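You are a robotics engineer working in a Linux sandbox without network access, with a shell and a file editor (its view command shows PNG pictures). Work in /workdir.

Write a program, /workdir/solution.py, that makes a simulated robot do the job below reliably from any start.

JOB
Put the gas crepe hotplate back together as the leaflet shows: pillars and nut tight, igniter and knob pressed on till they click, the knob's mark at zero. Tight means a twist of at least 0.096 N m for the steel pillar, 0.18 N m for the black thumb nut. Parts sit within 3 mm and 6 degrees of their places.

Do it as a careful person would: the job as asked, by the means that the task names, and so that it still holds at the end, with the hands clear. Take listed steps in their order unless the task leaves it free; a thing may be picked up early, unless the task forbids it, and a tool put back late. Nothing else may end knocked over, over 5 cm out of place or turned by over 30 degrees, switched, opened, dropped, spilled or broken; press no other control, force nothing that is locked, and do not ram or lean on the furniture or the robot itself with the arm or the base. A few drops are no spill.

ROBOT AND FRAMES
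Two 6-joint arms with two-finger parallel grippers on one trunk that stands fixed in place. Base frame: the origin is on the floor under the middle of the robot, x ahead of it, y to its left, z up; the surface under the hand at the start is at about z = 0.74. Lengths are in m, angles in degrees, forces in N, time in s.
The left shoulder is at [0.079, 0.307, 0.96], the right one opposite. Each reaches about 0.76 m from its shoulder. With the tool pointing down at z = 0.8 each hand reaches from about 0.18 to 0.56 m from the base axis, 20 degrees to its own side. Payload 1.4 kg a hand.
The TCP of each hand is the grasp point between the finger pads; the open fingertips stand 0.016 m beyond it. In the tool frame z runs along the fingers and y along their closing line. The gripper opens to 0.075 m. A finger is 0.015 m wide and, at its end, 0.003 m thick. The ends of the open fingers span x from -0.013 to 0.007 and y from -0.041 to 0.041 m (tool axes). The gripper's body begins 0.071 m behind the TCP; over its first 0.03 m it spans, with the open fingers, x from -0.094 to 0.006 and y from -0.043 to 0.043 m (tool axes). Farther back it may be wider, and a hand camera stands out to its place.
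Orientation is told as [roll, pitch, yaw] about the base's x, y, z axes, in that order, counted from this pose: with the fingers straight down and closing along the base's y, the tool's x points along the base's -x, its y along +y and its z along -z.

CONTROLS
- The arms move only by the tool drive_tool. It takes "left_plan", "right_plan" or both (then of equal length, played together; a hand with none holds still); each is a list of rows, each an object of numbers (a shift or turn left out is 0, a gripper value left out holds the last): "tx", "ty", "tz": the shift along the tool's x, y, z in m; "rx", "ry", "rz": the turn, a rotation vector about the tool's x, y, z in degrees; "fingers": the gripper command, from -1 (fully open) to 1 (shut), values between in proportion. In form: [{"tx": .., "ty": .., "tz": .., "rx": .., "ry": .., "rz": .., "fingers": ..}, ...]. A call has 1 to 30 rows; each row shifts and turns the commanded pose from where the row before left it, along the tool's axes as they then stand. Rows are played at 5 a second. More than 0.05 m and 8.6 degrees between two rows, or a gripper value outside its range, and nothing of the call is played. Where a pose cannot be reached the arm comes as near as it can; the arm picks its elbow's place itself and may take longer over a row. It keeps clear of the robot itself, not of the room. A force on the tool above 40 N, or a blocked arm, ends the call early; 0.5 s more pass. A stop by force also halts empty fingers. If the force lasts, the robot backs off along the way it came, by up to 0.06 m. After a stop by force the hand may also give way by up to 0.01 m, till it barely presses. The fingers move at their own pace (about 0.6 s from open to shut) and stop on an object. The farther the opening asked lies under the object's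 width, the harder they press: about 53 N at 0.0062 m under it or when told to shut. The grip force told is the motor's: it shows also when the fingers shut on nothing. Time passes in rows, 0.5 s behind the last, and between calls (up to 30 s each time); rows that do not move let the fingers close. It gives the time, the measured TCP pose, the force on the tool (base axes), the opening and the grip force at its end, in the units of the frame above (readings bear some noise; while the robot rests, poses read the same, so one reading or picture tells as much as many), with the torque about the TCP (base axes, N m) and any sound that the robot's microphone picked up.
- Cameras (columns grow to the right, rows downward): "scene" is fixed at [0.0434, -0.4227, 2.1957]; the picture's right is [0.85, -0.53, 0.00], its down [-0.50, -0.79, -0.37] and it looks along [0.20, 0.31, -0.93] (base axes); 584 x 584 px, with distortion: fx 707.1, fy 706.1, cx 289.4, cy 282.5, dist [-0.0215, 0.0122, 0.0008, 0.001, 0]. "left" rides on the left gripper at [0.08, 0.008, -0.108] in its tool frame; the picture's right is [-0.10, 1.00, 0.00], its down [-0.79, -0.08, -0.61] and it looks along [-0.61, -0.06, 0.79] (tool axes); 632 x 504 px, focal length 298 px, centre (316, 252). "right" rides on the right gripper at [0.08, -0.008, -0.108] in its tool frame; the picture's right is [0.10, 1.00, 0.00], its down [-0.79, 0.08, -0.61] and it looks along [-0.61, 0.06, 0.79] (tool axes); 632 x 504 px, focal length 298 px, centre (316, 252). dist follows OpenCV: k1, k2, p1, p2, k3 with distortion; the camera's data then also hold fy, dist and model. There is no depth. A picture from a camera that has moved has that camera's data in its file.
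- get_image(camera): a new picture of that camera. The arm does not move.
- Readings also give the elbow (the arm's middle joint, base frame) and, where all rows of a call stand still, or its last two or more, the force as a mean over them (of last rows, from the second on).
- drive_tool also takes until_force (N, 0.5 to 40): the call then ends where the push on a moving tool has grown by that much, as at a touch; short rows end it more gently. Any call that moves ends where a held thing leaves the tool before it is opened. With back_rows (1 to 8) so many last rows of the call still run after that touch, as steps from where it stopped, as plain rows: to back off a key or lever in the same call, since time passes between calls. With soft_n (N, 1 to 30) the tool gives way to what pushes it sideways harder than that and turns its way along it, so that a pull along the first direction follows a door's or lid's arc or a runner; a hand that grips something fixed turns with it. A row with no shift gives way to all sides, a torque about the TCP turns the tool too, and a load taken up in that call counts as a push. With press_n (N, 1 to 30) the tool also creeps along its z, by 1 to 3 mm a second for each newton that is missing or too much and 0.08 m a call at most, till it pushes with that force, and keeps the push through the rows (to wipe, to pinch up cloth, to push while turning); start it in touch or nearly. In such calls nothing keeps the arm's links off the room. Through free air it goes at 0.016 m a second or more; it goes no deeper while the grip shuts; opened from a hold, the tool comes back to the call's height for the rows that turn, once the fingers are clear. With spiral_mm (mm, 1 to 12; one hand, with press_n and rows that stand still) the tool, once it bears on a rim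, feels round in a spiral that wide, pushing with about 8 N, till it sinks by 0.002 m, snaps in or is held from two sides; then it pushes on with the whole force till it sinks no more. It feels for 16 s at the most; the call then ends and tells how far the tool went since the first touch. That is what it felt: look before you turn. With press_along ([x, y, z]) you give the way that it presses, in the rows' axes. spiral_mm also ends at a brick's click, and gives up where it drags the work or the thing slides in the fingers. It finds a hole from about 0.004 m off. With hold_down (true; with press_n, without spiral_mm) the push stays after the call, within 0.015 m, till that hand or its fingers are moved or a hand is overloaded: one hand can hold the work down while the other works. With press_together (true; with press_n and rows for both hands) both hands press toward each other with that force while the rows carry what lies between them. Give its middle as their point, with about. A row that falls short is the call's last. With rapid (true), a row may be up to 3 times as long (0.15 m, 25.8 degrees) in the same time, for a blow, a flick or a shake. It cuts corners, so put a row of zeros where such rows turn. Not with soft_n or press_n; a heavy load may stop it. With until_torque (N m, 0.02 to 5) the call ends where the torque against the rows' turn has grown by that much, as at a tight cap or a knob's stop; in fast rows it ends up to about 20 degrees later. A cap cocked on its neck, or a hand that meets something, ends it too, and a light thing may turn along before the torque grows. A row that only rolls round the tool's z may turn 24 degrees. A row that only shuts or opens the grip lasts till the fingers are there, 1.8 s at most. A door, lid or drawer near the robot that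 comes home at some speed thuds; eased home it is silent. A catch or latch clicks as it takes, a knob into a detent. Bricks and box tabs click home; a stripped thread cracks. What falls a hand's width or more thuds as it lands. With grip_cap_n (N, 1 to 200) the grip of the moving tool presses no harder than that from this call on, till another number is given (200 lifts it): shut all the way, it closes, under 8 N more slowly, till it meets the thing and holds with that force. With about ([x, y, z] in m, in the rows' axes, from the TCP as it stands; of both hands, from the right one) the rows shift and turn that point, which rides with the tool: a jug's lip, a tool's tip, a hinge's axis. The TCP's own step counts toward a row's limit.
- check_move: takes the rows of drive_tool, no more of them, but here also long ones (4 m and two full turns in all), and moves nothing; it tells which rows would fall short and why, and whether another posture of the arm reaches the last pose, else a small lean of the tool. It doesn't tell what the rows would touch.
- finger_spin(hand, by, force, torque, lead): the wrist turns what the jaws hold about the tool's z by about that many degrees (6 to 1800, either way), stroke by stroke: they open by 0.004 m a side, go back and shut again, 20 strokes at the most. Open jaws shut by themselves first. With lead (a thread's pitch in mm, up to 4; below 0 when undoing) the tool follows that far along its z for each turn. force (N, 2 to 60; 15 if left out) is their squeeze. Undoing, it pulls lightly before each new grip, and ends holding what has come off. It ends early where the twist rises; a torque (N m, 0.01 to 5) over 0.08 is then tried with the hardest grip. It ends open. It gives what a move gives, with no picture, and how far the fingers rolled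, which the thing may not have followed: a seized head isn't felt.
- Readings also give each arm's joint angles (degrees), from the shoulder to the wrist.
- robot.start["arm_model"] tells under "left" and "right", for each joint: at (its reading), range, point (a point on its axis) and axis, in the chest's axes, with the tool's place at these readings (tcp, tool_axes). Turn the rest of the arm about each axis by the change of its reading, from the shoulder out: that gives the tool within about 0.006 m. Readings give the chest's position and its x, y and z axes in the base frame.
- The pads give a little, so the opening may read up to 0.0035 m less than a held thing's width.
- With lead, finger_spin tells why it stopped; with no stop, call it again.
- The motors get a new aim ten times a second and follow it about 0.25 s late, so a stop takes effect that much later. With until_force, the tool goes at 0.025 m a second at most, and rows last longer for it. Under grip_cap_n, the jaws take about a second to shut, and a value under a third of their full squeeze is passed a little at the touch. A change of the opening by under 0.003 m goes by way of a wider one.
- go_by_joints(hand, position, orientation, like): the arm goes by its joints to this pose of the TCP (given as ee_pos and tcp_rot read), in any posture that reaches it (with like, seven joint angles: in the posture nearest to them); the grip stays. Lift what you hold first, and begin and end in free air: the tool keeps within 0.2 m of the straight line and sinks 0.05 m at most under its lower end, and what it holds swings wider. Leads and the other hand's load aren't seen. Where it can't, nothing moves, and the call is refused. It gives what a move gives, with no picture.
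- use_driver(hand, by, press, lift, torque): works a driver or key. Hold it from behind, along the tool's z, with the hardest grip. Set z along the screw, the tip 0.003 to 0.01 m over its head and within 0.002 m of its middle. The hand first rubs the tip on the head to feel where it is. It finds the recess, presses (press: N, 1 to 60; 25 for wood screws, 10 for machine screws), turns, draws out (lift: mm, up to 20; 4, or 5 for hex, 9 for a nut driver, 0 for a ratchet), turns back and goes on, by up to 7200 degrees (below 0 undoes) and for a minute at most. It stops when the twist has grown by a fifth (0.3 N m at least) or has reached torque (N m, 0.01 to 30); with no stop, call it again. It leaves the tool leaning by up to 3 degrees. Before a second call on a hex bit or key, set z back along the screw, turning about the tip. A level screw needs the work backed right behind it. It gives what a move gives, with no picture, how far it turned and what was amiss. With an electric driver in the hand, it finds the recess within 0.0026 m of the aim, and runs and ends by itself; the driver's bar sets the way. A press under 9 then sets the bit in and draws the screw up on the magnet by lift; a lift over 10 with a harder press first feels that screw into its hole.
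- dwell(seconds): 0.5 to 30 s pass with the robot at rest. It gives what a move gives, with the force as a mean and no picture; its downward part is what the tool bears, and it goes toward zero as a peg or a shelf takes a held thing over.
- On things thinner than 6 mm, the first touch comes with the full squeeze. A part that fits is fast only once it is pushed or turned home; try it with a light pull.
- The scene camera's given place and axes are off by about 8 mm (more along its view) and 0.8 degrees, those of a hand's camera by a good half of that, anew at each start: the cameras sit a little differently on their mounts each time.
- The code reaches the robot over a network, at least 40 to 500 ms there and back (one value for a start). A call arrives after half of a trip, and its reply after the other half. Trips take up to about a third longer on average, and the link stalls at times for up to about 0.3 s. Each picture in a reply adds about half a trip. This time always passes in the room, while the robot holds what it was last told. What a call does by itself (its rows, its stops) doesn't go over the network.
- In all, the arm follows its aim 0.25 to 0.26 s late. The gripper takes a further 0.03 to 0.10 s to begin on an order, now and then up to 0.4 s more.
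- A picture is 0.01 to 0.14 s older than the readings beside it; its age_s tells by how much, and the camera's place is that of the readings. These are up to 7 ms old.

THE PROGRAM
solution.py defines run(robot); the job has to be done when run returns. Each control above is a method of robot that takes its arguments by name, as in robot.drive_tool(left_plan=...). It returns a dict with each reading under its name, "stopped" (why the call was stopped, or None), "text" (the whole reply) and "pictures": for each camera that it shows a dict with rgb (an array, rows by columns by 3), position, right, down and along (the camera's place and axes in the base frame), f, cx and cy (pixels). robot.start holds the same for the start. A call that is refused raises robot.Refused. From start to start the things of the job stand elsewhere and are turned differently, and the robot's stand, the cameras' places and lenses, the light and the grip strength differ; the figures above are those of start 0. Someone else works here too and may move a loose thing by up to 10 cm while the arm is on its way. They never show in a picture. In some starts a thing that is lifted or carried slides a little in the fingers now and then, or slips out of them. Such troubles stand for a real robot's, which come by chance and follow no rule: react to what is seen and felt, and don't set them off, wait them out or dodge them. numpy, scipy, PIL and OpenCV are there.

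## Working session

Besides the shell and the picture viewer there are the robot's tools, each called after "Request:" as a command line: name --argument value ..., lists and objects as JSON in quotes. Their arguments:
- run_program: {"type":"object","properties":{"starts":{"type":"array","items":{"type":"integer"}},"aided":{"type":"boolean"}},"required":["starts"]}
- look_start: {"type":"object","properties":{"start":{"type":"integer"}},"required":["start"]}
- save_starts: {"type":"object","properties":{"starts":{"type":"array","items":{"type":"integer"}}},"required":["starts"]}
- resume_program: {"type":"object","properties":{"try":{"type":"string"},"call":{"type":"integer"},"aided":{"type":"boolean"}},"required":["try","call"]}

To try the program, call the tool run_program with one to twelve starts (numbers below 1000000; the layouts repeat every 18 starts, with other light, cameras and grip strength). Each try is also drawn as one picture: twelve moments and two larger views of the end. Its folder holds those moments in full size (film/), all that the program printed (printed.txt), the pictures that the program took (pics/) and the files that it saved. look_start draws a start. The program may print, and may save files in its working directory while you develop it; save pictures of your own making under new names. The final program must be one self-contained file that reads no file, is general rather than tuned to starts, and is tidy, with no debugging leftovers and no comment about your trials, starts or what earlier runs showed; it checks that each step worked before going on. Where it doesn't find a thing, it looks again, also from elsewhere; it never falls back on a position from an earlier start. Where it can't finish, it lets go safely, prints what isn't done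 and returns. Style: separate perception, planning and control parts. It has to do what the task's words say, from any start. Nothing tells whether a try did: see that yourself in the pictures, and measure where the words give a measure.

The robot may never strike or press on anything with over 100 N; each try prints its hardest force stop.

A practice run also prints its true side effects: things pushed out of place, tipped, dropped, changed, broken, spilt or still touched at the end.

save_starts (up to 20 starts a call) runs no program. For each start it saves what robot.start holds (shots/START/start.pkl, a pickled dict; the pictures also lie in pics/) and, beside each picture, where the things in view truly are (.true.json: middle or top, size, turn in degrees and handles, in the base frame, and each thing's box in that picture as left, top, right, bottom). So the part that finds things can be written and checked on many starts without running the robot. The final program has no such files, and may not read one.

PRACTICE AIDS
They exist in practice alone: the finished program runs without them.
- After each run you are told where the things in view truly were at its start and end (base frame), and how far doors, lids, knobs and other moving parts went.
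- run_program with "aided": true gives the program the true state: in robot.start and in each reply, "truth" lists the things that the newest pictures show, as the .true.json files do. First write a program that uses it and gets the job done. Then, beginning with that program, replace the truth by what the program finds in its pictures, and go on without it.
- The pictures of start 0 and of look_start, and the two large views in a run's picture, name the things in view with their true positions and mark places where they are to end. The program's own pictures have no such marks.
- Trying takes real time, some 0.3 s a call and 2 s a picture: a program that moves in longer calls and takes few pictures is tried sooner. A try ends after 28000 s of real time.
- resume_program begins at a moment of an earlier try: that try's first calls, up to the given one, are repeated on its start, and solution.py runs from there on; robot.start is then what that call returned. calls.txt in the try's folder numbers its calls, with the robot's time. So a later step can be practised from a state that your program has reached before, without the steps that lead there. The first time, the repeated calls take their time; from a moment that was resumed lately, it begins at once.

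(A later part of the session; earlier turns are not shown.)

```bash
cd /workdir; cat src/f_find.py
```

```text
# ======================================================================================
# Perception: finding things on the table
# ======================================================================================

CELL = 0.002
STANDING, LYING, FALLEN = (6, 6, 1, 0.2, 0.2, 4), (8, 8, 3, 8, 8, 10), (10, 10, 10, 12, 12, 12)
LEAST_MERIT = 0.27

# Each paint by its brightness, green to red and blue to red, as logarithms that are counted from the table's wood.
# Of each, the values at which the paint begins, is full, is still full, and ends.
ANY, GREYISH = (-9, -8, 8, 9), [(-0.12, 0.0, 8, 9), (0.1, 0.25, 0.75, 0.95)]
PAINTS = {"wood": [ANY, (-0.2, -0.1, 0.1, 0.2), (-0.3, -0.15, 0.15, 0.3)],
          "beech": [(-0.3, 0.0, 8, 9), (-0.2, -0.1, -0.05, -0.01), (-0.3, -0.15, 0.15, 0.3)],
          "grey": [ANY, *GREYISH], "white": [(-0.55, -0.25, 8, 9), *GREYISH],
          "black": [(-9, -8, -0.5, -0.15), *GREYISH], "glossy black": [(-9, -8, -0.45, 0.4), *GREYISH],
          "brass": [ANY, (-0.35, -0.2, 8, 9), (-9, -8, -0.45, -0.2)], "copper": [ANY, (-9, -8, -0.35, -0.2), ANY],
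          "blue": [ANY, ANY, (0.65, 0.9, 8, 9)]}
TINT_STEPS = (np.arange(256) - 128) / 100


def tints(view):
    """Logarithms of brightness, of green to red and of blue to red."""
    logs = np.log(cv2.GaussianBlur(np.float32(view.rgb), (0, 0), 0.8) + 6)
    return np.stack([logs.mean(-1), logs[..., 1] - logs[..., 0], logs[..., 2] - logs[..., 0]], -1)


def wood_tint(views):
    """The usual tint of the table in one camera's pictures."""
    samples = np.concatenate([tints(view)[view.clear > 0][::40] for view in views])
    return np.median(samples[(samples[:, 2] < -0.25) & (samples[:, 2] > -1.0) & (samples[:, 1] > -0.35)], 0)


def paint_share(view, paint):
    """A map, 0 to 255, of a paint in a dyed view."""
    table = np.uint8([np.interp(TINT_STEPS, corners, (0, 255, 255, 0)) for corners in PAINTS[paint]])
    light, green, blue = cv2.split(cv2.LUT(view.tints, np.ascontiguousarray(table.T[None])))
    return cv2.multiply(cv2.multiply(light, green, scale=1 / 255), blue, scale=1 / 255)


def dye(view, wood):
    """Gives the view its tints, counted from the wood and from the table's brightness in this very view."""
    def steps(values):
        return np.uint8(np.clip(values * 100 + 128.5, 0, 255))

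    offsets = tints(view) - wood.astype(np.float32)
    view.tints = steps(offsets)
    table = (paint_share(view, "wood") > 230) & (view.clear > 0)
    if table.sum() > 20000:
        view.tints[..., 0] = steps(offsets[..., 0] - np.clip(np.median(offsets[table, 0]), -0.3, 0.3))


def unhidden(outline, pose, eye, others):
    """The part of an outline, in the frame of this pose, that the other things leave in sight."""
    for other in others:
        there = other.pose.inv() @ pose
        outline = outline.where(~hidden_by(other.kind.solids, there.apply(outline.points), there.apply(eye), 0.0025))
    return outline


def fit_thing(thing, views, spread, reaches=(5, 3, 2), others=()):
    """Lays a thing's outline on the edges in the views. The spread is that of its shift (mm) and turn (degrees)
    about its middle.

    Returns the thing in its new pose, the share of its outline that lies on edges, and how many samples were in sight."""
    pivot = Pose(thing.middle)
    from_pivot = pivot.inv() @ thing.pose

    def moved(x):
        return pivot @ Pose().nudged(x) @ from_pivot

    def outline(eye):
        return unhidden(thing.kind.outline(eye), thing.pose, eye, others)

    sights = [(view, outline, lambda x, camera=view.camera.inv(): camera @ moved(x)) for view in views]
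    x, _, agree, count = fit_edges(sights, np.zeros(6), 0, spread, reaches)
    return Thing(thing.kind, moved(x)), agree / max(count, 1), count


def best_views(views, thing, count):
    """The views that show the thing from nearest and highest."""
    points = thing.pose.apply(thing.kind.outline(np.array([0.1, 0.0, 0.3])).points)

    def worth(view):
        offset = view.camera.p - thing.pose.p
        return view.shows(view.project(points)).mean() * offset[2] / length(offset) ** 2

    ranked = sorted(((worth(view), k) for k, view in enumerate(views)), reverse=True)[:count]
    return [views[k] for value, k in ranked if value > max(0.3 * ranked[0][0], 0.5)]


def turn_thing(thing, views):
    """The plate or the knob, turned so that its handles or its mark lie on theirs in the views."""
    outline, step, full = (handles_outline, 2, 14) if thing.kind is PLATE else (mark_outline, 6, 100)

    def score(pose):
        return sum(placement_scores(view, outline(pose.inv().apply(view.camera.p)), [view.camera.inv() @ pose], 2, full=full)[0]
                   for view in views)

    return Thing(thing.kind, max((thing.pose @ Pose(R=rot_z(turn)) for turn in range(0, thing.kind.repeat, step)), key=score))


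def orient_thing(thing, views, others):
    """A part that may have fallen, fitted anew and with its foot at the right end. One that fell beside the peg board has its foot there."""
    def evidence(guess):
        total, within = 0.0, 1.5 if thing.kind is CAP else 0.6
        for view in views:
            pose = fit_thing(guess, [view], (1.5, 1.5, 1.5, 1, 1, 1), (3, 2), others)[0].pose
            eye, to_camera = pose.inv().apply(view.camera.p), view.camera.inv() @ pose
            edges = Edges(view, unhidden(ends_outline(thing.kind, eye), pose, eye, others), to_camera, 2)
            total += (edges.support(to_camera, within) - 0.5 * len(edges.weight)) * (0.2 / length(eye)) ** 2
        return total

    def likelihood(guess):
        if not guess.pose.lies:
            return evidence(guess) + 5 * (guess.pose.tilt < 45)
        return evidence(guess) + 12 * any(other.kind is BOARD and other.distance(guess.pose.p) < 0.008 for other in others)

    spread = LYING if thing.pose.tilt > 2 else (3, 3, 0.3, 0.2, 0.2, 4)
    thing = fit_thing(thing, views, spread, (9, 5, 3, 2), others)[0]
    guesses = [fit_thing(end, views, spread, (5, 3, 2), others)[0] for end in (thing, thing.reversed())]
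    dbg("ends", [evidence(guess) for guess in guesses], [likelihood(guess) for guess in guesses], guesses[0].middle * 1000, guesses[0].pose.R[:, 2])  #DBG
    return max(guesses, key=likelihood)


def fit_fallen(thing, views, known, table):
    """Fits a thing that may lie anyhow; one that nearly stands on the table is taken to. Returns it and the share of its outline on edges."""
    kind, others = thing.kind, [other for other in known if other.distance(thing.middle) < thing.kind.radius + 0.05]
    thing = fit_thing(thing, views, FALLEN, (6, 4) if isinstance(kind, Turned) else (14, 9, 5), others)[0]
    thing, share, _ = fit_thing(turn_thing(thing, views) if kind in (PLATE, KNOB) else thing, views, FALLEN, (5, 3, 2), others)
    if thing.pose.tilt < 0.05 / kind.radius + 2 and abs(thing.pose.p[2] - table) < 0.005:
        thing.pose = Pose([*thing.pose.p[:2], table], rot_z(thing.pose.yaw))
    return thing, share


def laid(kind, spot, turn):
    """The pose of a round part that lies on its side over a spot."""
    return Pose(spot, rot_z(turn)) @ Pose([-kind.height / 2, 0.0, kind.radius], rot_y(90))


def stances(kind, table, fallen=False):
    """The ways in which a thing may rest over the origin: poses, and the level at which it shows best."""
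    turns = {BURNER: range(0, 60, 6), BOARD: range(0, 180, 4), LEAFLET: range(-30, 31, 2)}.get(kind, [0])
    found = [([Pose(UP * table, rot_z(turn)) for turn in turns], table + kind.level)]
    if kind in (PILLAR, IGNITER) and not fallen:
        found.append(([Pose(UP * (table + BOARD_TOP))], table + BOARD_TOP + kind.level))
    if kind in (PILLAR, IGNITER) or (fallen and isinstance(kind, Turned)):
        found.append(([laid(kind, UP * (table + 0.002), turn) for turn in range(0, 180, 12)], table + kind.radius + 0.005))
    return found


def template(kind, pose, z):
    """Weights for the cells that a thing over the origin covers at height z, and for a ring of cells round these."""
    half = int((kind.radius + (kind.height / 2 if pose.tilt > 45 else 0) + 0.014) / CELL)
    steps = np.arange(-half, half + 1) * CELL
    inside = np.uint8(Thing(kind, pose).distance(np.stack(np.broadcast_arrays(steps[:, None], steps[None], z), -1)) < 0)
    away = cv2.distanceTransform(1 - inside, cv2.DIST_L2, 3) * CELL
    return [np.float32(mask / mask.sum()) for mask in (inside, (away > 0.004) & (away < 0.012))]


def clash(first, second):
    """Whether two things could not both be where they are."""
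    if first.kind.radius > second.kind.radius:
        first, second = second, first
    if second.kind in (BOARD, PLATE):
        return first.pose.tilt < 45 and second.distance(first.pose.raised(0.003).p) < -0.001
    axis = first.pose.apply(np.outer(np.linspace(0.15, 0.85, 6) * first.kind.height, UP))
    return second.distance(axis).min() < min(0.6 * first.kind.radius, 0.01)


def depth_within(border, point):
    return cv2.pointPolygonTest(border, (float(point[0]), float(point[1])), True)


class Chart:
    """Maps of a part of the table from above, put together from several views."""

    DOUBT = 0.3

    def __init__(self, views, table, middle, reach, known, border=None):
        self.views, self.table, self.known, self.maps, self.shares = views, table, [], {}, {}
        self.corner = np.asarray(middle[:2]) - reach
        self.shape = tuple(int(2 * r / CELL) for r in reach)
        x, y = (np.float32(self.corner[k] + CELL * np.arange(self.shape[k])) for k in range(2))
        self.points = np.stack(np.broadcast_arrays(x[:, None], y[None], np.float32(0)), -1)
        self.clear, self.weights = [view.clear * np.uint8(255) for view in views], []
        for view in views:
            offset = self.points + np.float32(UP * table - view.camera.p)
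            square = np.einsum("ijk,ijk->ij", offset, offset)
            ahead = offset @ np.float32(view.camera.R[:, 2]) > 0.08
            self.weights.append(np.float32((view.camera.p[2] - table) / 255) / square * (square < 0.3) * ahead)
        self.wood = self.level("wood", table)
        self.border = self.table_border() if border is None else border
        for thing in known:
            self.learn(thing)

    def table_border(self):
        """The outline round the large stretches of wood."""
        wood = cv2.morphologyEx(np.uint8(self.wood > 0.5), cv2.MORPH_OPEN, np.ones((15, 15), np.uint8))
        _, labels, stats, _ = cv2.connectedComponentsWithStats(wood)
        large = (labels > 0) & (stats[labels, cv2.CC_STAT_AREA] > 0.25 * stats[1:, cv2.CC_STAT_AREA].max())
        return cv2.convexHull(self.points[large][:, :2].copy())

    def learn(self, thing):
        """Takes a thing as known; a tall one is blotted out of the views."""
        self.known.append(thing)
        hull = {BODY: np.r_[circle(PAN_RADIUS, 0.0, ANY_EDGE, 30).points, circle(PAN_RADIUS, PAN_RIM, ANY_EDGE, 30).points],
                LEAFLET: np.array(list(itertools.product([0], np.linspace(-0.21, 0.21, 15), np.linspace(0, 0.3, 15)))) @ rot_y(29).T}
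        if thing.kind in hull:
            for view, clear in zip(self.views, self.clear):
                seen = view.camera.inv().apply(thing.pose.apply(hull[thing.kind]))
                if (seen[:, 2] > 0.03).any():
                    cv2.fillConvexPoly(clear, cv2.convexHull(np.int32(view.pixels(seen[seen[:, 2] > 0.03]))), 0)
            self.maps, self.shares = {}, {}

    def plane(self, paint, frame):
        """The mean share of a paint, over the views, on the plane through the x and y axes of a frame."""
        if paint not in self.shares:
            self.shares.clear()
            self.shares[paint] = [np.dstack([paint_share(view, paint) & clear, clear]) for view, clear in zip(self.views, self.clear)]
        total = np.zeros(self.shape + (2,), np.float32) + np.float32([0, self.DOUBT])
        for view, share, weight in zip(self.views, self.shares[paint], self.weights):
            lens = np.array([[view.f, 0, view.centre[0]], [0, view.f, view.centre[1]], [0, 0, 1]])
            grid = np.c_[frame.R[:, [1, 0]] * CELL, frame.apply([*self.corner, 0.0]) - view.camera.p]
            total += weight[..., None] * cv2.warpPerspective(share, lens @ view.camera.R.T @ grid, self.shape[::-1],
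                                                             flags=cv2.INTER_LINEAR | cv2.WARP_INVERSE_MAP)
        return total[..., 0] / total[..., 1]

    def level(self, paint, z):
        if (paint, z) not in self.maps:
            self.maps[paint, z] = self.plane(paint, Pose(UP * z))
        return self.maps[paint, z]

    def match(self, kind, pose, z):
        """For each cell: how much more of its paint a thing there has than its surroundings, which must be wood in part."""
        inside, ring = template(kind, pose, z)
        contrast = cv2.filter2D(self.level(kind.paint, z), -1, inside - ring, borderType=cv2.BORDER_CONSTANT)
        return contrast * (cv2.filter2D(self.wood, -1, ring, borderType=cv2.BORDER_CONSTANT) > 0.2)

    def seeds(self, kind, count):
        """Likely poses of things of a kind, each with its contrast."""
        for poses, z in stances(kind, self.table):
            score, best, left = np.zeros(self.shape, np.float32), np.zeros(self.shape, np.uint8), count
            for k, pose in enumerate(poses):
                match = self.match(kind, pose, z)
                best[match > score], score = k, np.maximum(match, score)
            while left and score.max() > 0.15:
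                cell = np.unravel_index(np.argmax(score), self.shape)
                seed = Thing(kind, poses[best[cell]].shifted(self.points[cell]))
                if self.possible(seed):
                    left -= 1
                    yield seed, float(score[cell])
                cv2.circle(score, (int(cell[1]), int(cell[0])), int(np.clip(kind.radius, 0.016, 0.05) / CELL), 0, -1)

    def possible(self, thing):
        if depth_within(self.border, thing.middle) < (0.005 if thing.pose.tilt > 45 else -0.004):
            return False
        on_board = thing.pose.tilt < 45 and thing.pose.p[2] > self.table + BOARD_TOP / 2
        if on_board and not any(other.kind is BOARD and other.distance(thing.pose.p) < 0.005 for other in self.known):
            return False
        return not any(clash(thing, other) for other in self.known if other.kind is not BOARD or not on_board)

    def candidates(self, kind, count):
        """Fitted things of a kind with their merits."""
        found = []
        for seed, contrast in self.seeds(kind, count):
            views, lying, seed_height = best_views(self.views, seed, 5), seed.pose.tilt > 45, seed.pose.p[2]
            if not views:
                continue
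            if kind in (PLATE, KNOB):
                seed = turn_thing(fit_thing(seed, views, STANDING, (14, 9, 5) if kind is PLATE else (5, 3))[0], views)
            ends = [seed, seed.reversed()] if kind is IGNITER and lying else [seed]
            reaches = (5, 3, 2) if isinstance(kind, Turned) else (14, 9, 5, 3, 2)
            thing, share, _ = max((fit_thing(end, views, LYING if lying else STANDING, reaches) for end in ends), key=lambda fit: fit[1])
            if not lying:
                thing.pose = Pose([*thing.pose.p[:2], seed_height], rot_z(thing.pose.yaw))
            thing.merit = (share * math.sqrt(contrast) + 0.5 * max(contrast - 0.7, 0.0)) * min(1.0, 0.5 + 0.2 * len(views))
            if thing.merit > LEAST_MERIT and self.possible(thing):
                found.append(thing)
        return found

    def find(self, wanted):
        """The best set of things that do not clash; wanted lists a kind as often as it is missing."""
        found = []
        for paint in dict.fromkeys((kind.paint, isinstance(kind, Turned) or kind) for kind in wanted):
            kinds = [kind for kind in wanted if (kind.paint, isinstance(kind, Turned) or kind) == paint]
            pool = [thing for kind in dict.fromkeys(kinds) for thing in self.candidates(kind, len(kinds) + 2)]
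            pool.sort(key=lambda thing: -thing.merit)
            for thing in max((best_set([first] + pool, kinds) for first in pool), default=[],
                             key=lambda things: sum(thing.merit - 0.2 for thing in things)):
                self.learn(thing)
                found.append(thing)
        return found


class Heap(Chart):
    """A chart for a part that has fallen: it may lie on other things, lean on them or overhang the table."""

    DOUBT = 3.0
    LEANINGS = [np.zeros(3)] + [bearing(toward) * tilt for tilt, step in ((14, 45), (29, 30)) for toward in range(0, 360, step)]

    def __init__(self, views, table, middle, reach, known, border):
        super().__init__(views, table, middle, reach, [], border)
        self.known, self.pivot = known, np.r_[middle[:2], 0.0]
        self.over_table = np.zeros(self.shape, np.uint8)
        cv2.fillConvexPoly(self.over_table, np.int32((border - self.corner) / CELL)[..., ::-1], 1)

    def room_for(self, kind, middles):
        """Where a small part could have its middle without being inside a known thing."""
        near = [thing for thing in self.known if isinstance(kind, Turned) and length((thing.middle - self.pivot)[:2]) < 0.4]
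        return np.all([thing.distance(middles) > 0.7 * min(kind.radius, kind.height / 2) for thing in near], 0)

    def possible(self, thing):
        return self.room_for(thing.kind, thing.pose.apply(np.outer(np.linspace(0.3, 0.7, 3) * thing.kind.height, UP))).all()

    def seeds(self, kind, count):
        peaks = []
        for poses, z in stances(kind, 0.0, True):
            kernels = [np.subtract(*template(kind, pose, z)) for pose in poses]
            for leaning in self.LEANINGS[:1] if isinstance(kind, Turned) else self.LEANINGS:
                tilted = Pose().turned(rot_vec(leaning), self.pivot)
                slope, lowest = np.float32(tilted.apply(self.points)[..., 2]), kind.radius * length(leaning) / 110 - 0.004
                for rise in np.arange(-0.2, 0.32, 0.01):
                    allowed, frame = (slope + rise > lowest) & (slope + rise < 0.115) & self.over_table, tilted.raised(self.table + rise)
                    if not allowed.any():
                        continue
                    allowed = allowed & self.room_for(kind, self.points + Thing(kind, frame @ poses[0]).middle * UP)
                    share = self.plane(kind.paint, frame @ Pose(UP * z))
                    for pose, kernel in zip(poses, kernels):
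                        score = cv2.filter2D(share, -1, kernel, borderType=cv2.BORDER_CONSTANT) * allowed
                        cell = np.unravel_index(np.argmax(score), self.shape)
                        peaks.append((Thing(kind, frame @ pose.shifted(self.points[cell])), float(score[cell])))
        chosen = []
        for seed, contrast in sorted(peaks, key=lambda peak: -peak[1]):
            like = [other for other, _ in chosen if length(other.middle - seed.middle) < 0.02 and abs(other.pose.tilt - seed.pose.tilt) < 45]
            if contrast > 0.15 and len(chosen) < count and len(like) < 2:
                chosen.append((seed, contrast))
        return chosen

    def guesses(self, kind):
        """Fitted things of a kind, the likeliest first."""
        for thing, view in itertools.product(self.known, self.views):
            if thing.kind.paint == kind.paint:
                thing.blot_out(view)
        self.clear, found = [view.clear * np.uint8(255) for view in self.views], []
        for seed, contrast in self.seeds(kind, 16):
            views = best_views(self.views, seed, 5)
            if views:
                thing, share = fit_fallen(seed, views, self.known, self.table)
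                thing.merit = share * math.sqrt(contrast) * min(1.0, 0.1 + 0.3 * len(views))
                dbg("fallen", thing.middle * 1000, "T%.0f c%.2f s%.2f m%.2f" % (thing.pose.tilt, contrast, share, thing.merit))  #DBG
                found.append(thing)
        return sorted((thing for thing in found if thing.merit > 0.15 and self.possible(thing)), key=lambda thing: -thing.merit)


def best_set(pool, kinds):
    """Takes things in their order, as long as their kind is wanted and they do not clash."""
    chosen = []
    for thing in pool:
        if sum(other.kind is thing.kind for other in chosen) < kinds.count(thing.kind) and not any(clash(thing, other) for other in chosen):
            chosen.append(thing)
    return chosen
```

```bash
cd /workdir; cat src/p_bench.py; cat src/g_track.py
```

```text
# ======================================================================================
# Control: the work bench, its calibration and the survey of the table
# ======================================================================================

# Points that the survey looks at, in the body's frame; y is counted toward the looking hand's side.
SURVEY = [(-0.2, 0.06), (-0.21, 0.2), (-0.23, 0.33), (-0.23, 0.46), (-0.17, 0.52), (-0.13, 0.42), (-0.14, 0.28),
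          (0.04, 0.46), (0.2, 0.36), (0.1, 0.24), (0.2, 0.1)]
INVENTORY = [LEAFLET, PLATE, SHIELD, BURNER, BOARD, SLEEVE, KNOB, NUT, IGNITER] + [PILLAR] * 3 + [CAP] * 6
SURE_MERIT = 0.4


class Bench:
    """The robot with all that it knows of the table."""

    def __init__(self, robot):
        self.robot, self.calibration = robot, Calibration()
        self.arms = {hand: Arm(robot, hand, self.calibration) for hand in HANDS}
        self.things, self.shunned, self.wood, self.border, self.busy = [], [], {}, None, None
        self.guards, self.body_checked = [], False

    @property
    def table(self):
        return self.calibration.table

    @property
    def arm(self):
        """The arm that is at work."""
        return self.arms[self.busy]

    @property
    def linkages(self):
        return {hand: self.calibration.linkage(hand) for hand in HANDS}

    @property
    def space(self):
        known = self.calibration.body_slot is not None
        return Space(self.table, self.things + self.guards + ([Thing(BODY, self.calibration.body)] if known else []), self.shunned)

    def take_arm(self, hand):
        """The arm to work with; the other one goes to rest first."""
        if self.busy != hand:
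            self.park(OTHER[hand])
            self.busy = hand
        return self.arms[hand]

    def park(self, hand):
        arm, self.busy = self.arms[hand], hand
        try:
            self.travel(arm, rest_pose(hand))
        except (Short, Blocked):
            self.travel(arm, Pose([0.36, 0.3 * SIDE[hand], 0.98], TOOL_DOWN))
            self.travel(arm, rest_pose(hand))

    def path(self, arm, goal, opening=0.0, grasp=None):
        """A free way for the hand, and what it holds, from where it is to the goal."""
        arm.drift = Pose()
        balls, space = gripper_balls(max(arm.opening, opening)), self.space
        if grasp:
            balls, space = np.r_[balls, load_balls(grasp.thing.kind, grasp.in_tool)], space.without(grasp.thing)
        way = plan_path(arm.linkage, arm.pose, within_reach(arm.linkage, goal), space, balls)
        if way is None:
            raise Blocked(f"the {arm.hand} hand has no free way")
        return way

    def travel(self, arm, goal, opening=None, **options):
        arm.move(*self.path(arm, goal, opening or 0.0), opening=opening, **options)

    def sight(self, arm, view, held=None, slack=0.0, learn=False):
        """Matches a view with the body, which makes the arm's moves nearby exact. Tells whether it did."""
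        clear = view.clear.copy()
        for thing in self.things:
            if thing is held or (thing.pose.p[2] > self.table + 0.03 and thing.kind is not SHIELD):
                thing.blot_out(view)
        matched = self.calibration.sight_body(view, learn, slack) or self.calibration.sight_body(view, False, slack, 4.0)
        if matched:
            arm.drift = view.camera @ (self.calibration.linkage(arm.hand).pose(view.q) @ view.mount).inv()
        view.clear = clear
        return matched

    def neighbours(self, thing):
        """The things that may hide a part of this one."""
        return [other for other in self.space.things if other is not thing
                and length((other.middle - thing.middle)[:2]) < thing.kind.radius + other.kind.radius + 0.08]

    def surroundings(self, thing, view):
        """The neighbours of a thing; those that look like it are blotted out of the view."""
        others = self.neighbours(thing)
        for other in others:
            if other.kind is thing.kind:
                other.blot_out(view)
        return others

    def seated(self, kind):
        return next((thing for thing in self.things if thing.kind is kind and thing.seat is not None), None)

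    def look_at(self, hand, target, distance, earlier=None, **wishes):
        """A picture of the target, from another side than the earlier poses, to which it adds its own."""
        earlier = [] if earlier is None else earlier
        pose = plan_look(self.calibration.linkage(hand), target, distance, self.space, earlier, **wishes)
        if pose is None:
            return None
        arm = self.take_arm(hand)
        earlier.append(pose)
        try:
            self.travel(arm, pose, opening=MAX_OPENING, rest=2)
        except Short as short:
            dbg("!! look", short, pose.p)  #DBG
            arm.play([{"fingers": -1.0}, {}])
        except Blocked:
            dbg("!! look blocked", pose.p)  #DBG
            return None
        return arm.picture()

    @contextlib.contextmanager
    def lookout(self):
        """Lends the idle arm, posted where it sees the body past the busy hand, or None if there is no such place."""
        busy, idle, body = self.busy, OTHER[self.busy], self.calibration.body
        self.guards, self.busy = hand_guards(busy, self.arm.pose), idle
        try:
            try:
                view = self.look_at(idle, body.apply([-0.08, 0.0, 0.07]), 0.26, floor=0.15, side=body.R @ [-0.6, 0.45 * SIDE[idle], 1.0])
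                yield self.arms[idle] if view else None
            finally:
                self.park(idle)
        finally:
            self.guards, self.busy = [], busy

    def spot_body(self, views):
        for x, y in ((0.45, 0.05), (0.45, -0.1), (0.6, 0.2), (0.6, -0.2), (0.35, 0.3), (0.35, -0.3), (0.65, 0.0)):
            body = find_body(views, self.table)
            if body is not None:
                return body
            view = self.look_at("left" if y > 0 else "right", np.array([x, y, self.table]), 0.36, floor=0.18)
            views = [view] if view else []
        raise Setback("the hotplate's body was not found")

    def calibrate(self, hand, rough):
        """Views of the body from several sides tell the arm's errors and the body's place."""
        calibration, poses, views = self.calibration, [], []
        for count in (5, 2, 2):
            fresh = [self.look_at(hand, rough.apply([-0.03, 0.0, 0.05]), 0.24, poses, steep=0.3, floor=0.15) for _ in range(count)]
            fresh = [view for view in fresh if view]
            if fresh and not views:
                calibration.learn_mount(fresh)
            if not self.wood:
                calibration.put_body(find_body(fresh[:2], self.table) or rough, 15, 6)
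            views += fresh
            if calibration.learn_views(views):
                dbg("calibrate", hand, len(views), calibration.arm_state(hand))  #DBG
                return views
        raise Setback(f"the {hand} camera could not be matched with the hotplate's body")

    def sweep(self, hand, shift=0.0):
        """Pictures of this hand's half of the table."""
        poses = []
        targets = [self.calibration.body.apply([x + shift, (y - shift) * SIDE[hand], 0.0]) for x, y in SURVEY]
        views = [self.look_at(hand, target, 0.28, poses, steep=2.0, floor=0.15) for target in targets]
        return [view for view in views if view]

    def chart(self, views, middle, reach, known, make=Chart):
        for view in views:
            dye(self.calibration.place_view(view), self.wood[view.hand])
        return make(views, self.table, middle, np.array(reach), [Thing(BODY, self.calibration.body), *known], self.border)

    def survey(self):
        """Calibrates both arms and finds all things; it looks again at what is doubtful or missing."""
        self.calibration.reset()
        self.things, self.wood, self.border = [], {}, None
        rough, views = self.spot_body([arm.picture() for arm in self.arms.values()]), []
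        for hand in HANDS:
            fresh = self.calibrate(hand, rough)
            rough = self.calibration.body
            fresh += self.sweep(hand)
            self.wood[hand] = wood_tint(fresh)
            views += fresh
        for shift in (0.04, -0.03, None):
            chart = self.chart(views, rough.p, (0.36, 0.66), [])
            self.things, self.border = chart.find(INVENTORY), chart.border
            doubtful = [thing for thing in self.things if thing.merit < SURE_MERIT and isinstance(thing.kind, Turned)]
            dbg("chart", len(self.things), [thing.kind.name for thing in doubtful].__repr__())  #DBG
            if shift is None or (len(self.things) == len(INVENTORY) and not doubtful):
                break
            for thing in sorted(doubtful, key=lambda thing: thing.middle[1]):
                views += self.close_views(thing.middle, 2)
            if len(self.things) < len(INVENTORY):
                views += [view for hand in HANDS for view in self.sweep(hand, shift)]
        for thing in self.things:
            if thing.pose.lies:
                self.examine(thing)

    def close_views(self, point, count, distance=0.22, floor=0.1):
        hand, poses = nearest_hand(point), []
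        return [view for view in (self.look_at(hand, point, distance, poses, floor=floor) for _ in range(count)) if view]

    def examine(self, thing):
        """Looks at a part that may have fallen from several sides, to learn just how it rests."""
        along = unit(thing.pose.R[:, 2] * [1, 1, 0]) if thing.pose.lies else bearing(0)
        sides = [UP + along, UP * 2 + np.cross(UP, along), UP - along, UP * 2 - np.cross(UP, along)]
        views = [self.look_at(nearest_hand(thing.middle), thing.middle, 0.2, floor=0.04, side=side) for side in sides]
        if any(views):
            thing.pose = orient_thing(thing, [view for view in views if view], self.neighbours(thing)).pose
            for view in filter(None, views): dbg("examine", tru(self, thing), thing.pose.tilt, view=view, things=[thing])  #DBG

    def locate_body(self, hand, shift=3.0, turn=2.0):
        """Measures the body's place anew; it has likely moved by no more than shift mm and turn degrees."""
        calibration, earlier, fitted = self.calibration, self.calibration.body_slot, 0
        riders = [(thing, calibration.body.inv() @ thing.pose) for thing in self.things if thing.pose.p[2] > self.table + 0.03]
        calibration.loosen_body(shift, turn)
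        for attempt in range(3):
            poses, views, fitted = [], [], 0
            while len(views) - fitted < 3 and fitted < 3:
                views.append(self.look_at(hand, calibration.body.apply([-0.05, 0.0, 0.05]), 0.24, poses, steep=0.3, floor=0.15))
                fitted += bool(views[-1]) and self.sight(self.arms[hand], views[-1], learn=True)
            dbg("body", fitted, len(views), calibration.body.p * 1000, calibration.body.yaw)  #DBG
            if fitted < 2 and attempt < 2:
                calibration.put_body(self.spot_body([view for view in views if view]), 15, 6)
            elif fitted < 2:
                calibration.body_slot = earlier
            for thing, place in riders:
                thing.pose = calibration.body @ place
            if fitted >= 2:
                self.body_checked = True
                return
            hand = nearest_hand(calibration.body.p)
        raise Setback("the hotplate's body is not where it was")

    def search_near(self, kind, spot, views):
        """Looks round a spot for a thing that stands on the table, and then for one that has fallen anyhow."""
        spot, floor = np.r_[spot[:2], self.table], 0.14 if isinstance(kind, Turned) else 0.21
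        for reach in (0.13, 0.22):
            views += self.close_views(spot, 3, 0.16 + reach, floor)
            for found in self.chart(views, spot, [reach + kind.radius] * 2, self.things).find([kind]):
                if found.merit > SURE_MERIT + 0.1 * (kind is not PILLAR):
                    return found
        for toward in (90, 170, 190, 270, 0):
            views += self.close_views(spot + bearing(toward) * (0.06 + kind.radius), 1, 0.28, floor)
        heap = self.chart(views, spot, [0.24 + kind.radius] * 2, self.things, Heap)
        guesses = heap.guesses(kind)
        for _ in range(3):
            if guesses:
                guess, *others = guesses
                guesses = [other for other in others if length(other.middle - guess.middle) > 0.02]
                fresh = self.close_views(guess.middle, 4, 0.2 + kind.radius, floor)
                found, share = fit_fallen(guess, fresh, self.space.things, self.table) if len(fresh) > 1 else (None, 0.0)
                if found: dbg("confirm", found.middle * 1000, found.pose.tilt, share, tru(self, found), view=fresh[0], things=[found])  #DBG
                if share > 0.36 and heap.possible(found):
                    return found
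        return None

    def find_anew(self, thing):
        self.things.remove(thing)
        return self.search(thing.kind, thing.middle)

    def search(self, kind, spot=None):
        """Looks for a missing thing round the spot where it was last, and then all over the table."""
        views = []
        found = None if spot is None else self.search_near(kind, spot, views)
        for shift in (0.0, 0.04):
            if not found:
                views += [view for hand in HANDS for view in self.sweep(hand, shift)]
                found = next(iter(self.chart(views, self.calibration.body.p, (0.36, 0.66), self.things).find([kind])), None)
        if not found:
            raise Setback(f"a {kind.name} is not to be found")
        dbg("search", kind.name, len(views), found.pose.p * 1000, found.pose.tilt, tru(self, found))  #DBG
        self.things.append(found)
        if found.pose.tilt > 45 or kind in TWO_ENDED:
            self.examine(found)
        return found
# ======================================================================================
# Perception: following one part from picture to picture
# ======================================================================================

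SWELL, SWELL_CHANGE, USUAL_SWELL = 0.2, 0.12, {CAP: 0.3, BURNER: -0.3}


class Track(Thing):
    """A thing with the covariance of its shift (mm) and turn (degrees), about its middle and along its own axes.

    A seventh unknown tells by how many pixels its picture is swollen, so that its size is not taken for nearness."""

    def __init__(self, kind, pose, covariance=None, swell=None):
        super().__init__(kind, pose)
        self.covariance = np.diag([1e-4] * 6 + [SWELL ** 2]) if covariance is None else covariance
        self.swell, self.agree, self.count, self.surprise = USUAL_SWELL.get(kind, 0.05) if swell is None else swell, 0.0, 0, 0.0

    @property
    def frame(self):
        return Pose(self.middle, self.pose.R)

    @property
    def share(self):
        """How much of its outline lay on edges in the last view."""
        return self.agree / (self.count + 3)

    def at(self, pose):
        return Track(self.kind, pose, self.covariance, self.swell)

    def loosened(self, spread, pivot=None):
        """The track after a chance shift and turn, about a pivot and along its axes."""
        there = self.frame.inv() @ (pivot or Pose(self.middle))
        J = np.stack([(there @ Pose().nudged(d) @ there.inv()).minus(Pose()) / 0.01 for d in np.eye(6) * 0.01], 1) * spread
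        more = np.pad(J @ J.T, (0, 1)) + np.diag([0] * 6 + [SWELL_CHANGE ** 2])
        return Track(self.kind, self.pose, self.covariance + more, self.swell)

    def fitted(self, view, others=(), reaches=(4, 3, 2), guesses=0):
        """The track after this view. For a thing that may be far off, the fit also starts from the best of so many guesses."""
        root, frame, to_camera = np.linalg.cholesky(self.covariance), self.frame, view.camera.inv()
        from_frame, starts = frame.inv() @ self.pose, np.zeros((1, 7))

        def moved(z):
            return frame @ Pose().nudged(root[:6] @ z) @ from_frame

        def fit(start):
            sight = view, lambda eye: unhidden(self.kind.outline(eye), moved(start), eye, others), lambda z: to_camera @ moved(z)
            z, information, agree, count = fit_edges([sight], start, 0, np.ones(7), reaches, 0.9, lambda z: self.swell + root[6] @ z)
            after = Track(self.kind, moved(z), root @ np.linalg.inv(information + np.eye(7)) @ root.T, self.swell + root[6] @ z)
            after.agree, after.count, after.surprise = agree, count, length(z)
            return after

        if guesses:
            tried = np.random.default_rng(0).normal(size=(guesses, 7)) * 1.3
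            eye = self.pose.inv().apply(view.camera.p)
            scores = placement_scores(view, unhidden(self.kind.outline(eye), self.pose, eye, others), [to_camera @ moved(z) for z in tried], 3)
            starts = np.r_[starts, tried[np.argsort(-scores)[:4]]]
        return max(map(fit, starts), key=lambda after: after.share - 0.01 * after.surprise ** 2)

    def pixels_from(self, other, view):
        """How far its outline lies from that of another track in a view, at the most."""
        outline = self.kind.outline(self.pose.inv().apply(view.camera.p))
        uv, normal = edge_normals(view, outline.moved(view.camera.inv() @ self.pose))
        return np.abs(((view.project(other.pose.apply(outline.points)) - uv) * normal).sum(1)).max()

    @property
    def foot_covariance(self):
        """That of its foot's place on the level plane, in square mm."""
        lever = np.radians(np.cross(np.eye(3), -UP * self.kind.height * 500)).T
        J = self.pose.R[:2] @ np.c_[np.eye(3), lever, np.zeros(3)]
        return J @ self.covariance @ J.T
```

```bash
cd /workdir; cat dev/z16.py; grep -n "class View" -A32 src/b_vision.py; grep -n "def picture" -A16 src/m_motion.py; sed -n 1,22p runs/024_start206/trace.txt | cut -c1-170; grep -c examine runs/02[34]_*/trace.txt
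```

```text
import sys,pickle,glob,numpy as np
np.set_printoptions(precision=1,suppress=True,linewidth=170)
run=sorted(glob.glob('/workdir/runs/*_start'+sys.argv[1]+'/log.pkl'))[-1][:-8]; a,b=int(sys.argv[2]),int(sys.argv[3]); names=sys.argv[4:] 
with open(run+'/log.pkl','rb') as f:
    while True:
        try: n,name,kw,r,t=pickle.load(f)
        except Exception: break
        if n>b: break
        if n>=a and name!='note':
            h='left' if 'left_plan' in kw or kw.get('camera')=='left' else 'right'
            s='%d %s %s'%(n,name[:5],h[0])
            if name=='drive_tool': s+=' %d rows %s q%s F%s w%.1f %s %s'%(len(kw[h+'_plan']),np.array(r.get(h+'_ee_pos',0))*1000,np.array(r.get(h+'_joint angles',0))[[0,1,3,4,5,6]].round().astype(int),np.array(r.get(h+'_wrist_force',0)).round().astype(int),r.get(h+'_width',0)*1000,str(r.get('stopped') or '')[:60],r.get('heard') or '')
            for x in r.get('truth') or []:
                if name=='get_image' and any(k in x['name'] for k in names): s+=' | %s T%d z%.0f'%((np.array(x['centre'])*1000).astype(int),x['tilt'],x['foot_top_z'][0]*1000-740)
            print(s)
33:class View:
34-    """One hand-camera picture with the joint readings at which it was taken.
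35-
36-    The advance is how far the camera is stated to sit ahead of its usual place, along its line of view."""
37-
38-    def __init__(self, picture, hand, opening, advance=0.0):
39-        self.hand, self.opening = hand, opening
40-        self.rgb = np.asarray(picture["rgb"], np.uint8)
41-        self.height, self.width = self.rgb.shape[:2]
42-        self.f, self.centre = float(picture["f"]), np.array([picture["cx"], picture["cy"]], float) - 0.5
43-        axes = nearest_rotation(np.array([picture["right"], picture["down"], picture["along"]], float).T)
44-        self.camera = Pose(picture["position"], axes)
45-        self.q = inverse(hand, self.camera @ Pose(-UP * advance) @ MOUNT[hand].inv())
46-        self.clear = np.ones((self.height, self.width), np.uint8)
47-
48-    @functools.lru_cache(maxsize=7)
49-    def channels(self, width):
50-        """The picture's channels, blurred to suit edges that are sought within so many pixels."""
51-        image = cv2.transform(np.float32(self.rgb), CHANNELS)
52-        return cv2.GaussianBlur(image, (0, 0), 0.7 if width <= 1.5 else math.hypot(0.7, width / 3))
53-
54-    def pixels(self, points):
55-        """Pixels of points given in the camera's axes."""
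56-        return points[..., :2] / np.maximum(points[..., 2:], 0.01) * self.f + self.centre
57-
58-    def project(self, points):
59-        return self.pixels((np.asarray(points, float) - self.camera.p) @ self.camera.R)
60-
61-    def rays(self, uv):
62-        xy = (np.asarray(uv, float) - self.centre) / self.f
63-        return np.concatenate([xy, np.ones_like(xy[..., :1])], -1) @ self.camera.R.T
64-
65-    def on_level(self, uv, z):
168:    def picture(self):
169-        """A picture taken at rest. The camera's stated place also shows the small bias that the readings have."""
170-        earlier = np.full(3, math.inf)
171-        for retakes_left in (2, 1, 0):
172-            reply = self.robot.get_image(camera=self.hand)
173-            self.sounds += str(reply.get("heard", ""))
174-            view = View(reply["pictures"][self.hand], self.hand, self.opening, self.advance)
175-            shift = forward(self.hand, view.q).p - forward(self.hand, self.q).p
176-            repeated = length(shift - earlier) < 0.0004
177-            if repeated or (length(shift) < 0.0015 and np.abs(view.q - self.q).max() * self.steadiness(self.q) < 0.5):
178-                self.bias = self.bias + (0.6 if repeated else 0.3) * shift
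179-                break
180-            dbg("retake", shift * 1000, view.q - self.q)  #DBG
181-            earlier = shift
182-            if retakes_left:
183-                self.play([{}])
184-        self.q = view.q
13 21s learn 0 5 5 
13 21s calibrate left 5 [ 0.3 -0.2  0.1  1.5  3.9  1.1  0.  -0.8 -0.2  0.  -1.1  0.5 -0.3 -0.   0.  -0.2] 
46 94s learn 0 5 5 
46 94s calibrate right 5 [ 0.4 -0.4  0.4 -0.3 -0.3 -1.7  0.1  1.6 -0.2 -0.2 -1.5  6.4  5.1  0.  -0.3 -0.2] 
68 137s chart 18 [] 
77 167s ends [23.49, 12.27] [35.49, 12.27] [409.7 485.4 751.1] [0.2 1.  0. ] 
77 167s examine tru [-4.1 -1.4  1.4] T90 Y167 z-4 89.08194115709726 #1
77 167s examine tru [-4.1 -1.4  1.4] T90 Y167 z-4 89.08194115709726 #2
77 167s examine tru [-4.1 -1.4  1.4] T90 Y167 z-4 89.08194115709726 #3
77 167s examine tru [-4.1 -1.4  1.4] T90 Y167 z-4 89.08194115709726 #4
86 188s ends [-18.39, -1.74] [-6.39, -1.74] [460.  330.1 752.7] [ 1.  -0.1  0. ] 
86 188s examine tru [-3.1  0.4 -2.5] T78 Y-69 z-4 93.14581728115782 #5
86 188s examine tru [-3.1  0.4 -2.5] T78 Y-69 z-4 93.14581728115782 #6
86 188s examine tru [-3.1  0.4 -2.5] T78 Y-69 z-4 93.14581728115782 #7
86 188s examine tru [-3.1  0.4 -2.5] T78 Y-69 z-4 93.14581728115782 #8
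86 188s survey 18 table 740.7 [588.4  22.7 740.7] 0.3 lea 0.53 pla 0.86 shi 0.63 bur 0.75 boa 0.50 sle 0.60 nut 0.75 kno 0.63 ign 0.61 pil 0.61 pil 0.51 pil 0.44 cap 0.74
86 188s == steel pillar left True  cost 13.1 lean 50/50 [401.7 376.2 752.7]  
88 194s watch 0.70/54 [-0.5  1.1  0.3  0.2  0.1  0. ] tru [-3.6  0.4  0.3] T0 Y-95 z12 #9
90 198s watch 0.75/64 [ 0.7 -0.6 -0.4 -0.   0.  -0. ] tru [-2.8 -0.1 -0.1] T0 Y-95 z12 #10
91 202s down [ 0.1  0.  -0.4  0.   0.2 -0. ] q [-10.2  11.9 156.8 -39.8  94.5   5.2] 
92 202s centre 0.90/51 [ 0.4 -0.4  0.1 -0.   0.  -0. ] #11
93 204s grip 17.0 36.6 
runs/023_start181/trace.txt:0
runs/023_start182/trace.txt:4
runs/023_start183/trace.txt:8
runs/023_start184/trace.txt:0
runs/023_start185/trace.txt:0
runs/023_start186/trace.txt:0
runs/023_start188/trace.txt:12
runs/023_start192/trace.txt:0
runs/023_start193/trace.txt:36
runs/023_start195/trace.txt:4
runs/023_start196/trace.txt:0
runs/023_start197/trace.txt:4
runs/024_start200/trace.txt:56
runs/024_start201/trace.txt:4
runs/024_start202/trace.txt:4
runs/024_start203/trace.txt:4
runs/024_start204/trace.txt:0
runs/024_start205/trace.txt:4
runs/024_start206/trace.txt:40
runs/024_start207/trace.txt:8
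runs/024_start208/trace.txt:0
runs/024_start209/trace.txt:0
runs/024_start210/trace.txt:8
runs/024_start211/trace.txt:0
```

```bash
cd /workdir; sed -n 184,190p src/m_motion.py; grep -n "def place_view" -A14 src/d_calib.py; sed -n 150,186p src/e_parts.py; grep -n "def reversed" -A4 src/c_shapes.py; grep -n "def lies" -A4 src/a_kin.py
```

```text
        self.q = view.q
        self.calibration.place_view(view)
        view.camera = self.drift @ view.camera
        return view
84:    def place_view(self, view):
85-        """Gives the view its calibrated camera pose and masks the robot's own parts."""
86-        view.mount = self.mount(view.hand)
87-        view.camera = self.linkage(view.hand).pose(view.q) @ view.mount
88-        view.clear[:] = 1
89-        cover_gripper(view, view.mount)
90-        cover_deck(view)
91-        return view
92-
93-    def learn_mount(self, views):
94-        """Measures where the camera sits from the fingers' outline in views of one empty hand."""
95-        hand = views[0].hand
96-        for view in views:
97-            view.clear[:] = 1
98-        sights = [(view, lambda eye, w=view.opening: finger_outline(w), lambda x: MOUNT[hand].nudged(x).inv())
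        np.r_[0:7, 14:21, 24])


def knob_outline(eye):
    return Turned.outline(KNOB, eye) + mark_outline(eye)


def ends_outline(kind, eye):
    """What tells the two ends of a round part apart: its tapers, the hole in its foot and what it has on top."""
    outline = lathe_outline(kind.profile, eye, ANY_EDGE, 0.004 if kind is CAP else 0.001)
    outline = outline.where(np.abs(outline.points[:, 2] - kind.body_height / 2) > kind.body_height / 2 - 0.0045)
    if -eye[2] > 0.3 * length(eye) and kind is not NUT:
        outline += circle(0.0062, 0.0, DARK_EDGE, 30) if kind is CAP else circle(0.0033, 0.0, ANY_EDGE, 20)
    if eye[2] > 0.3 * length(eye) and kind is KNOB:
        outline += mark_outline(eye)
    return outline + flanks(eye, 0.0009, 0.053, 0.059, ANY_EDGE, 8) if kind is IGNITER else outline


def igniter_outline(eye):
    return Turned.outline(IGNITER, eye) + flanks(eye, 0.0009, 0.054, 0.059, ANY_EDGE, 2)


PILLAR = Turned("steel pillar", [(8.2, 0), (8.8, 1), (8.85, 64), (7, 68)], "white", ANY_EDGE, GREY_EDGE)
IGNITER = Turned("white igniter", [(8, 0), (8, 48), (4.5, 52)], "white", ANY_EDGE, extra=[Drum(0.001, 0.052, 0.059)],
                 outline=igniter_outline)
SLEEVE = Turned("copper sleeve", [(12, 0), (12.4, 1), (12.4, 19), (11.5, 20)], "copper", RED_EDGE)
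NUT = Turned("black thumb nut", [(10.3, 0), (13.4, 5.8), (13.5, 16)], "glossy black", DARK_EDGE)
CAP = Turned("brass flame cap", [(12.6, 0.7), (12.75, 13.4), (11.1, 15.8)], "brass", BRASS_EDGE, BRIGHT_EDGE)
KNOB = Turned("gas knob", [(17.8, 0), (16.7, 20.7), (15.5, 22)], "glossy black", DARK_EDGE, repeat=360, outline=knob_outline)
TWO_ENDED = (NUT, CAP, KNOB)
POST = Turned("centre post", [(6, 0), (6, 40)], "brass", BRASS_EDGE)
NOZZLE = Turned("nozzle", [(12, 0), (12, 12)], "grey", HUE_EDGE)
SHIELD = Kind("blue drip shield", [Drum(0.08, 0.0, 0.018, bore=0.078), Drum(0.078, 0.0, 0.002)],
              paint="blue", level=0.001, outline=shield_outline)
BURNER = Kind("star burner", [Drum(HUB_RADIUS, 0.0, HUB_TOP)]
              + [Block((-0.05, -0.0058, 0.001), (0.05, 0.0058, 0.0098), rot_z(yaw)) for yaw in (0, 60, 120)]
              + [Drum(0.012, 0.0, BOSS_TOP, n) for n in NOZZLES] + [Drum(0.0057, 0.0, SPIGOT_TOP, n) for n in NOZZLES],
124:    def lies(self):
125-        return 45 < self.tilt < 135
126-
127-
128-def arm_base(hand):
```

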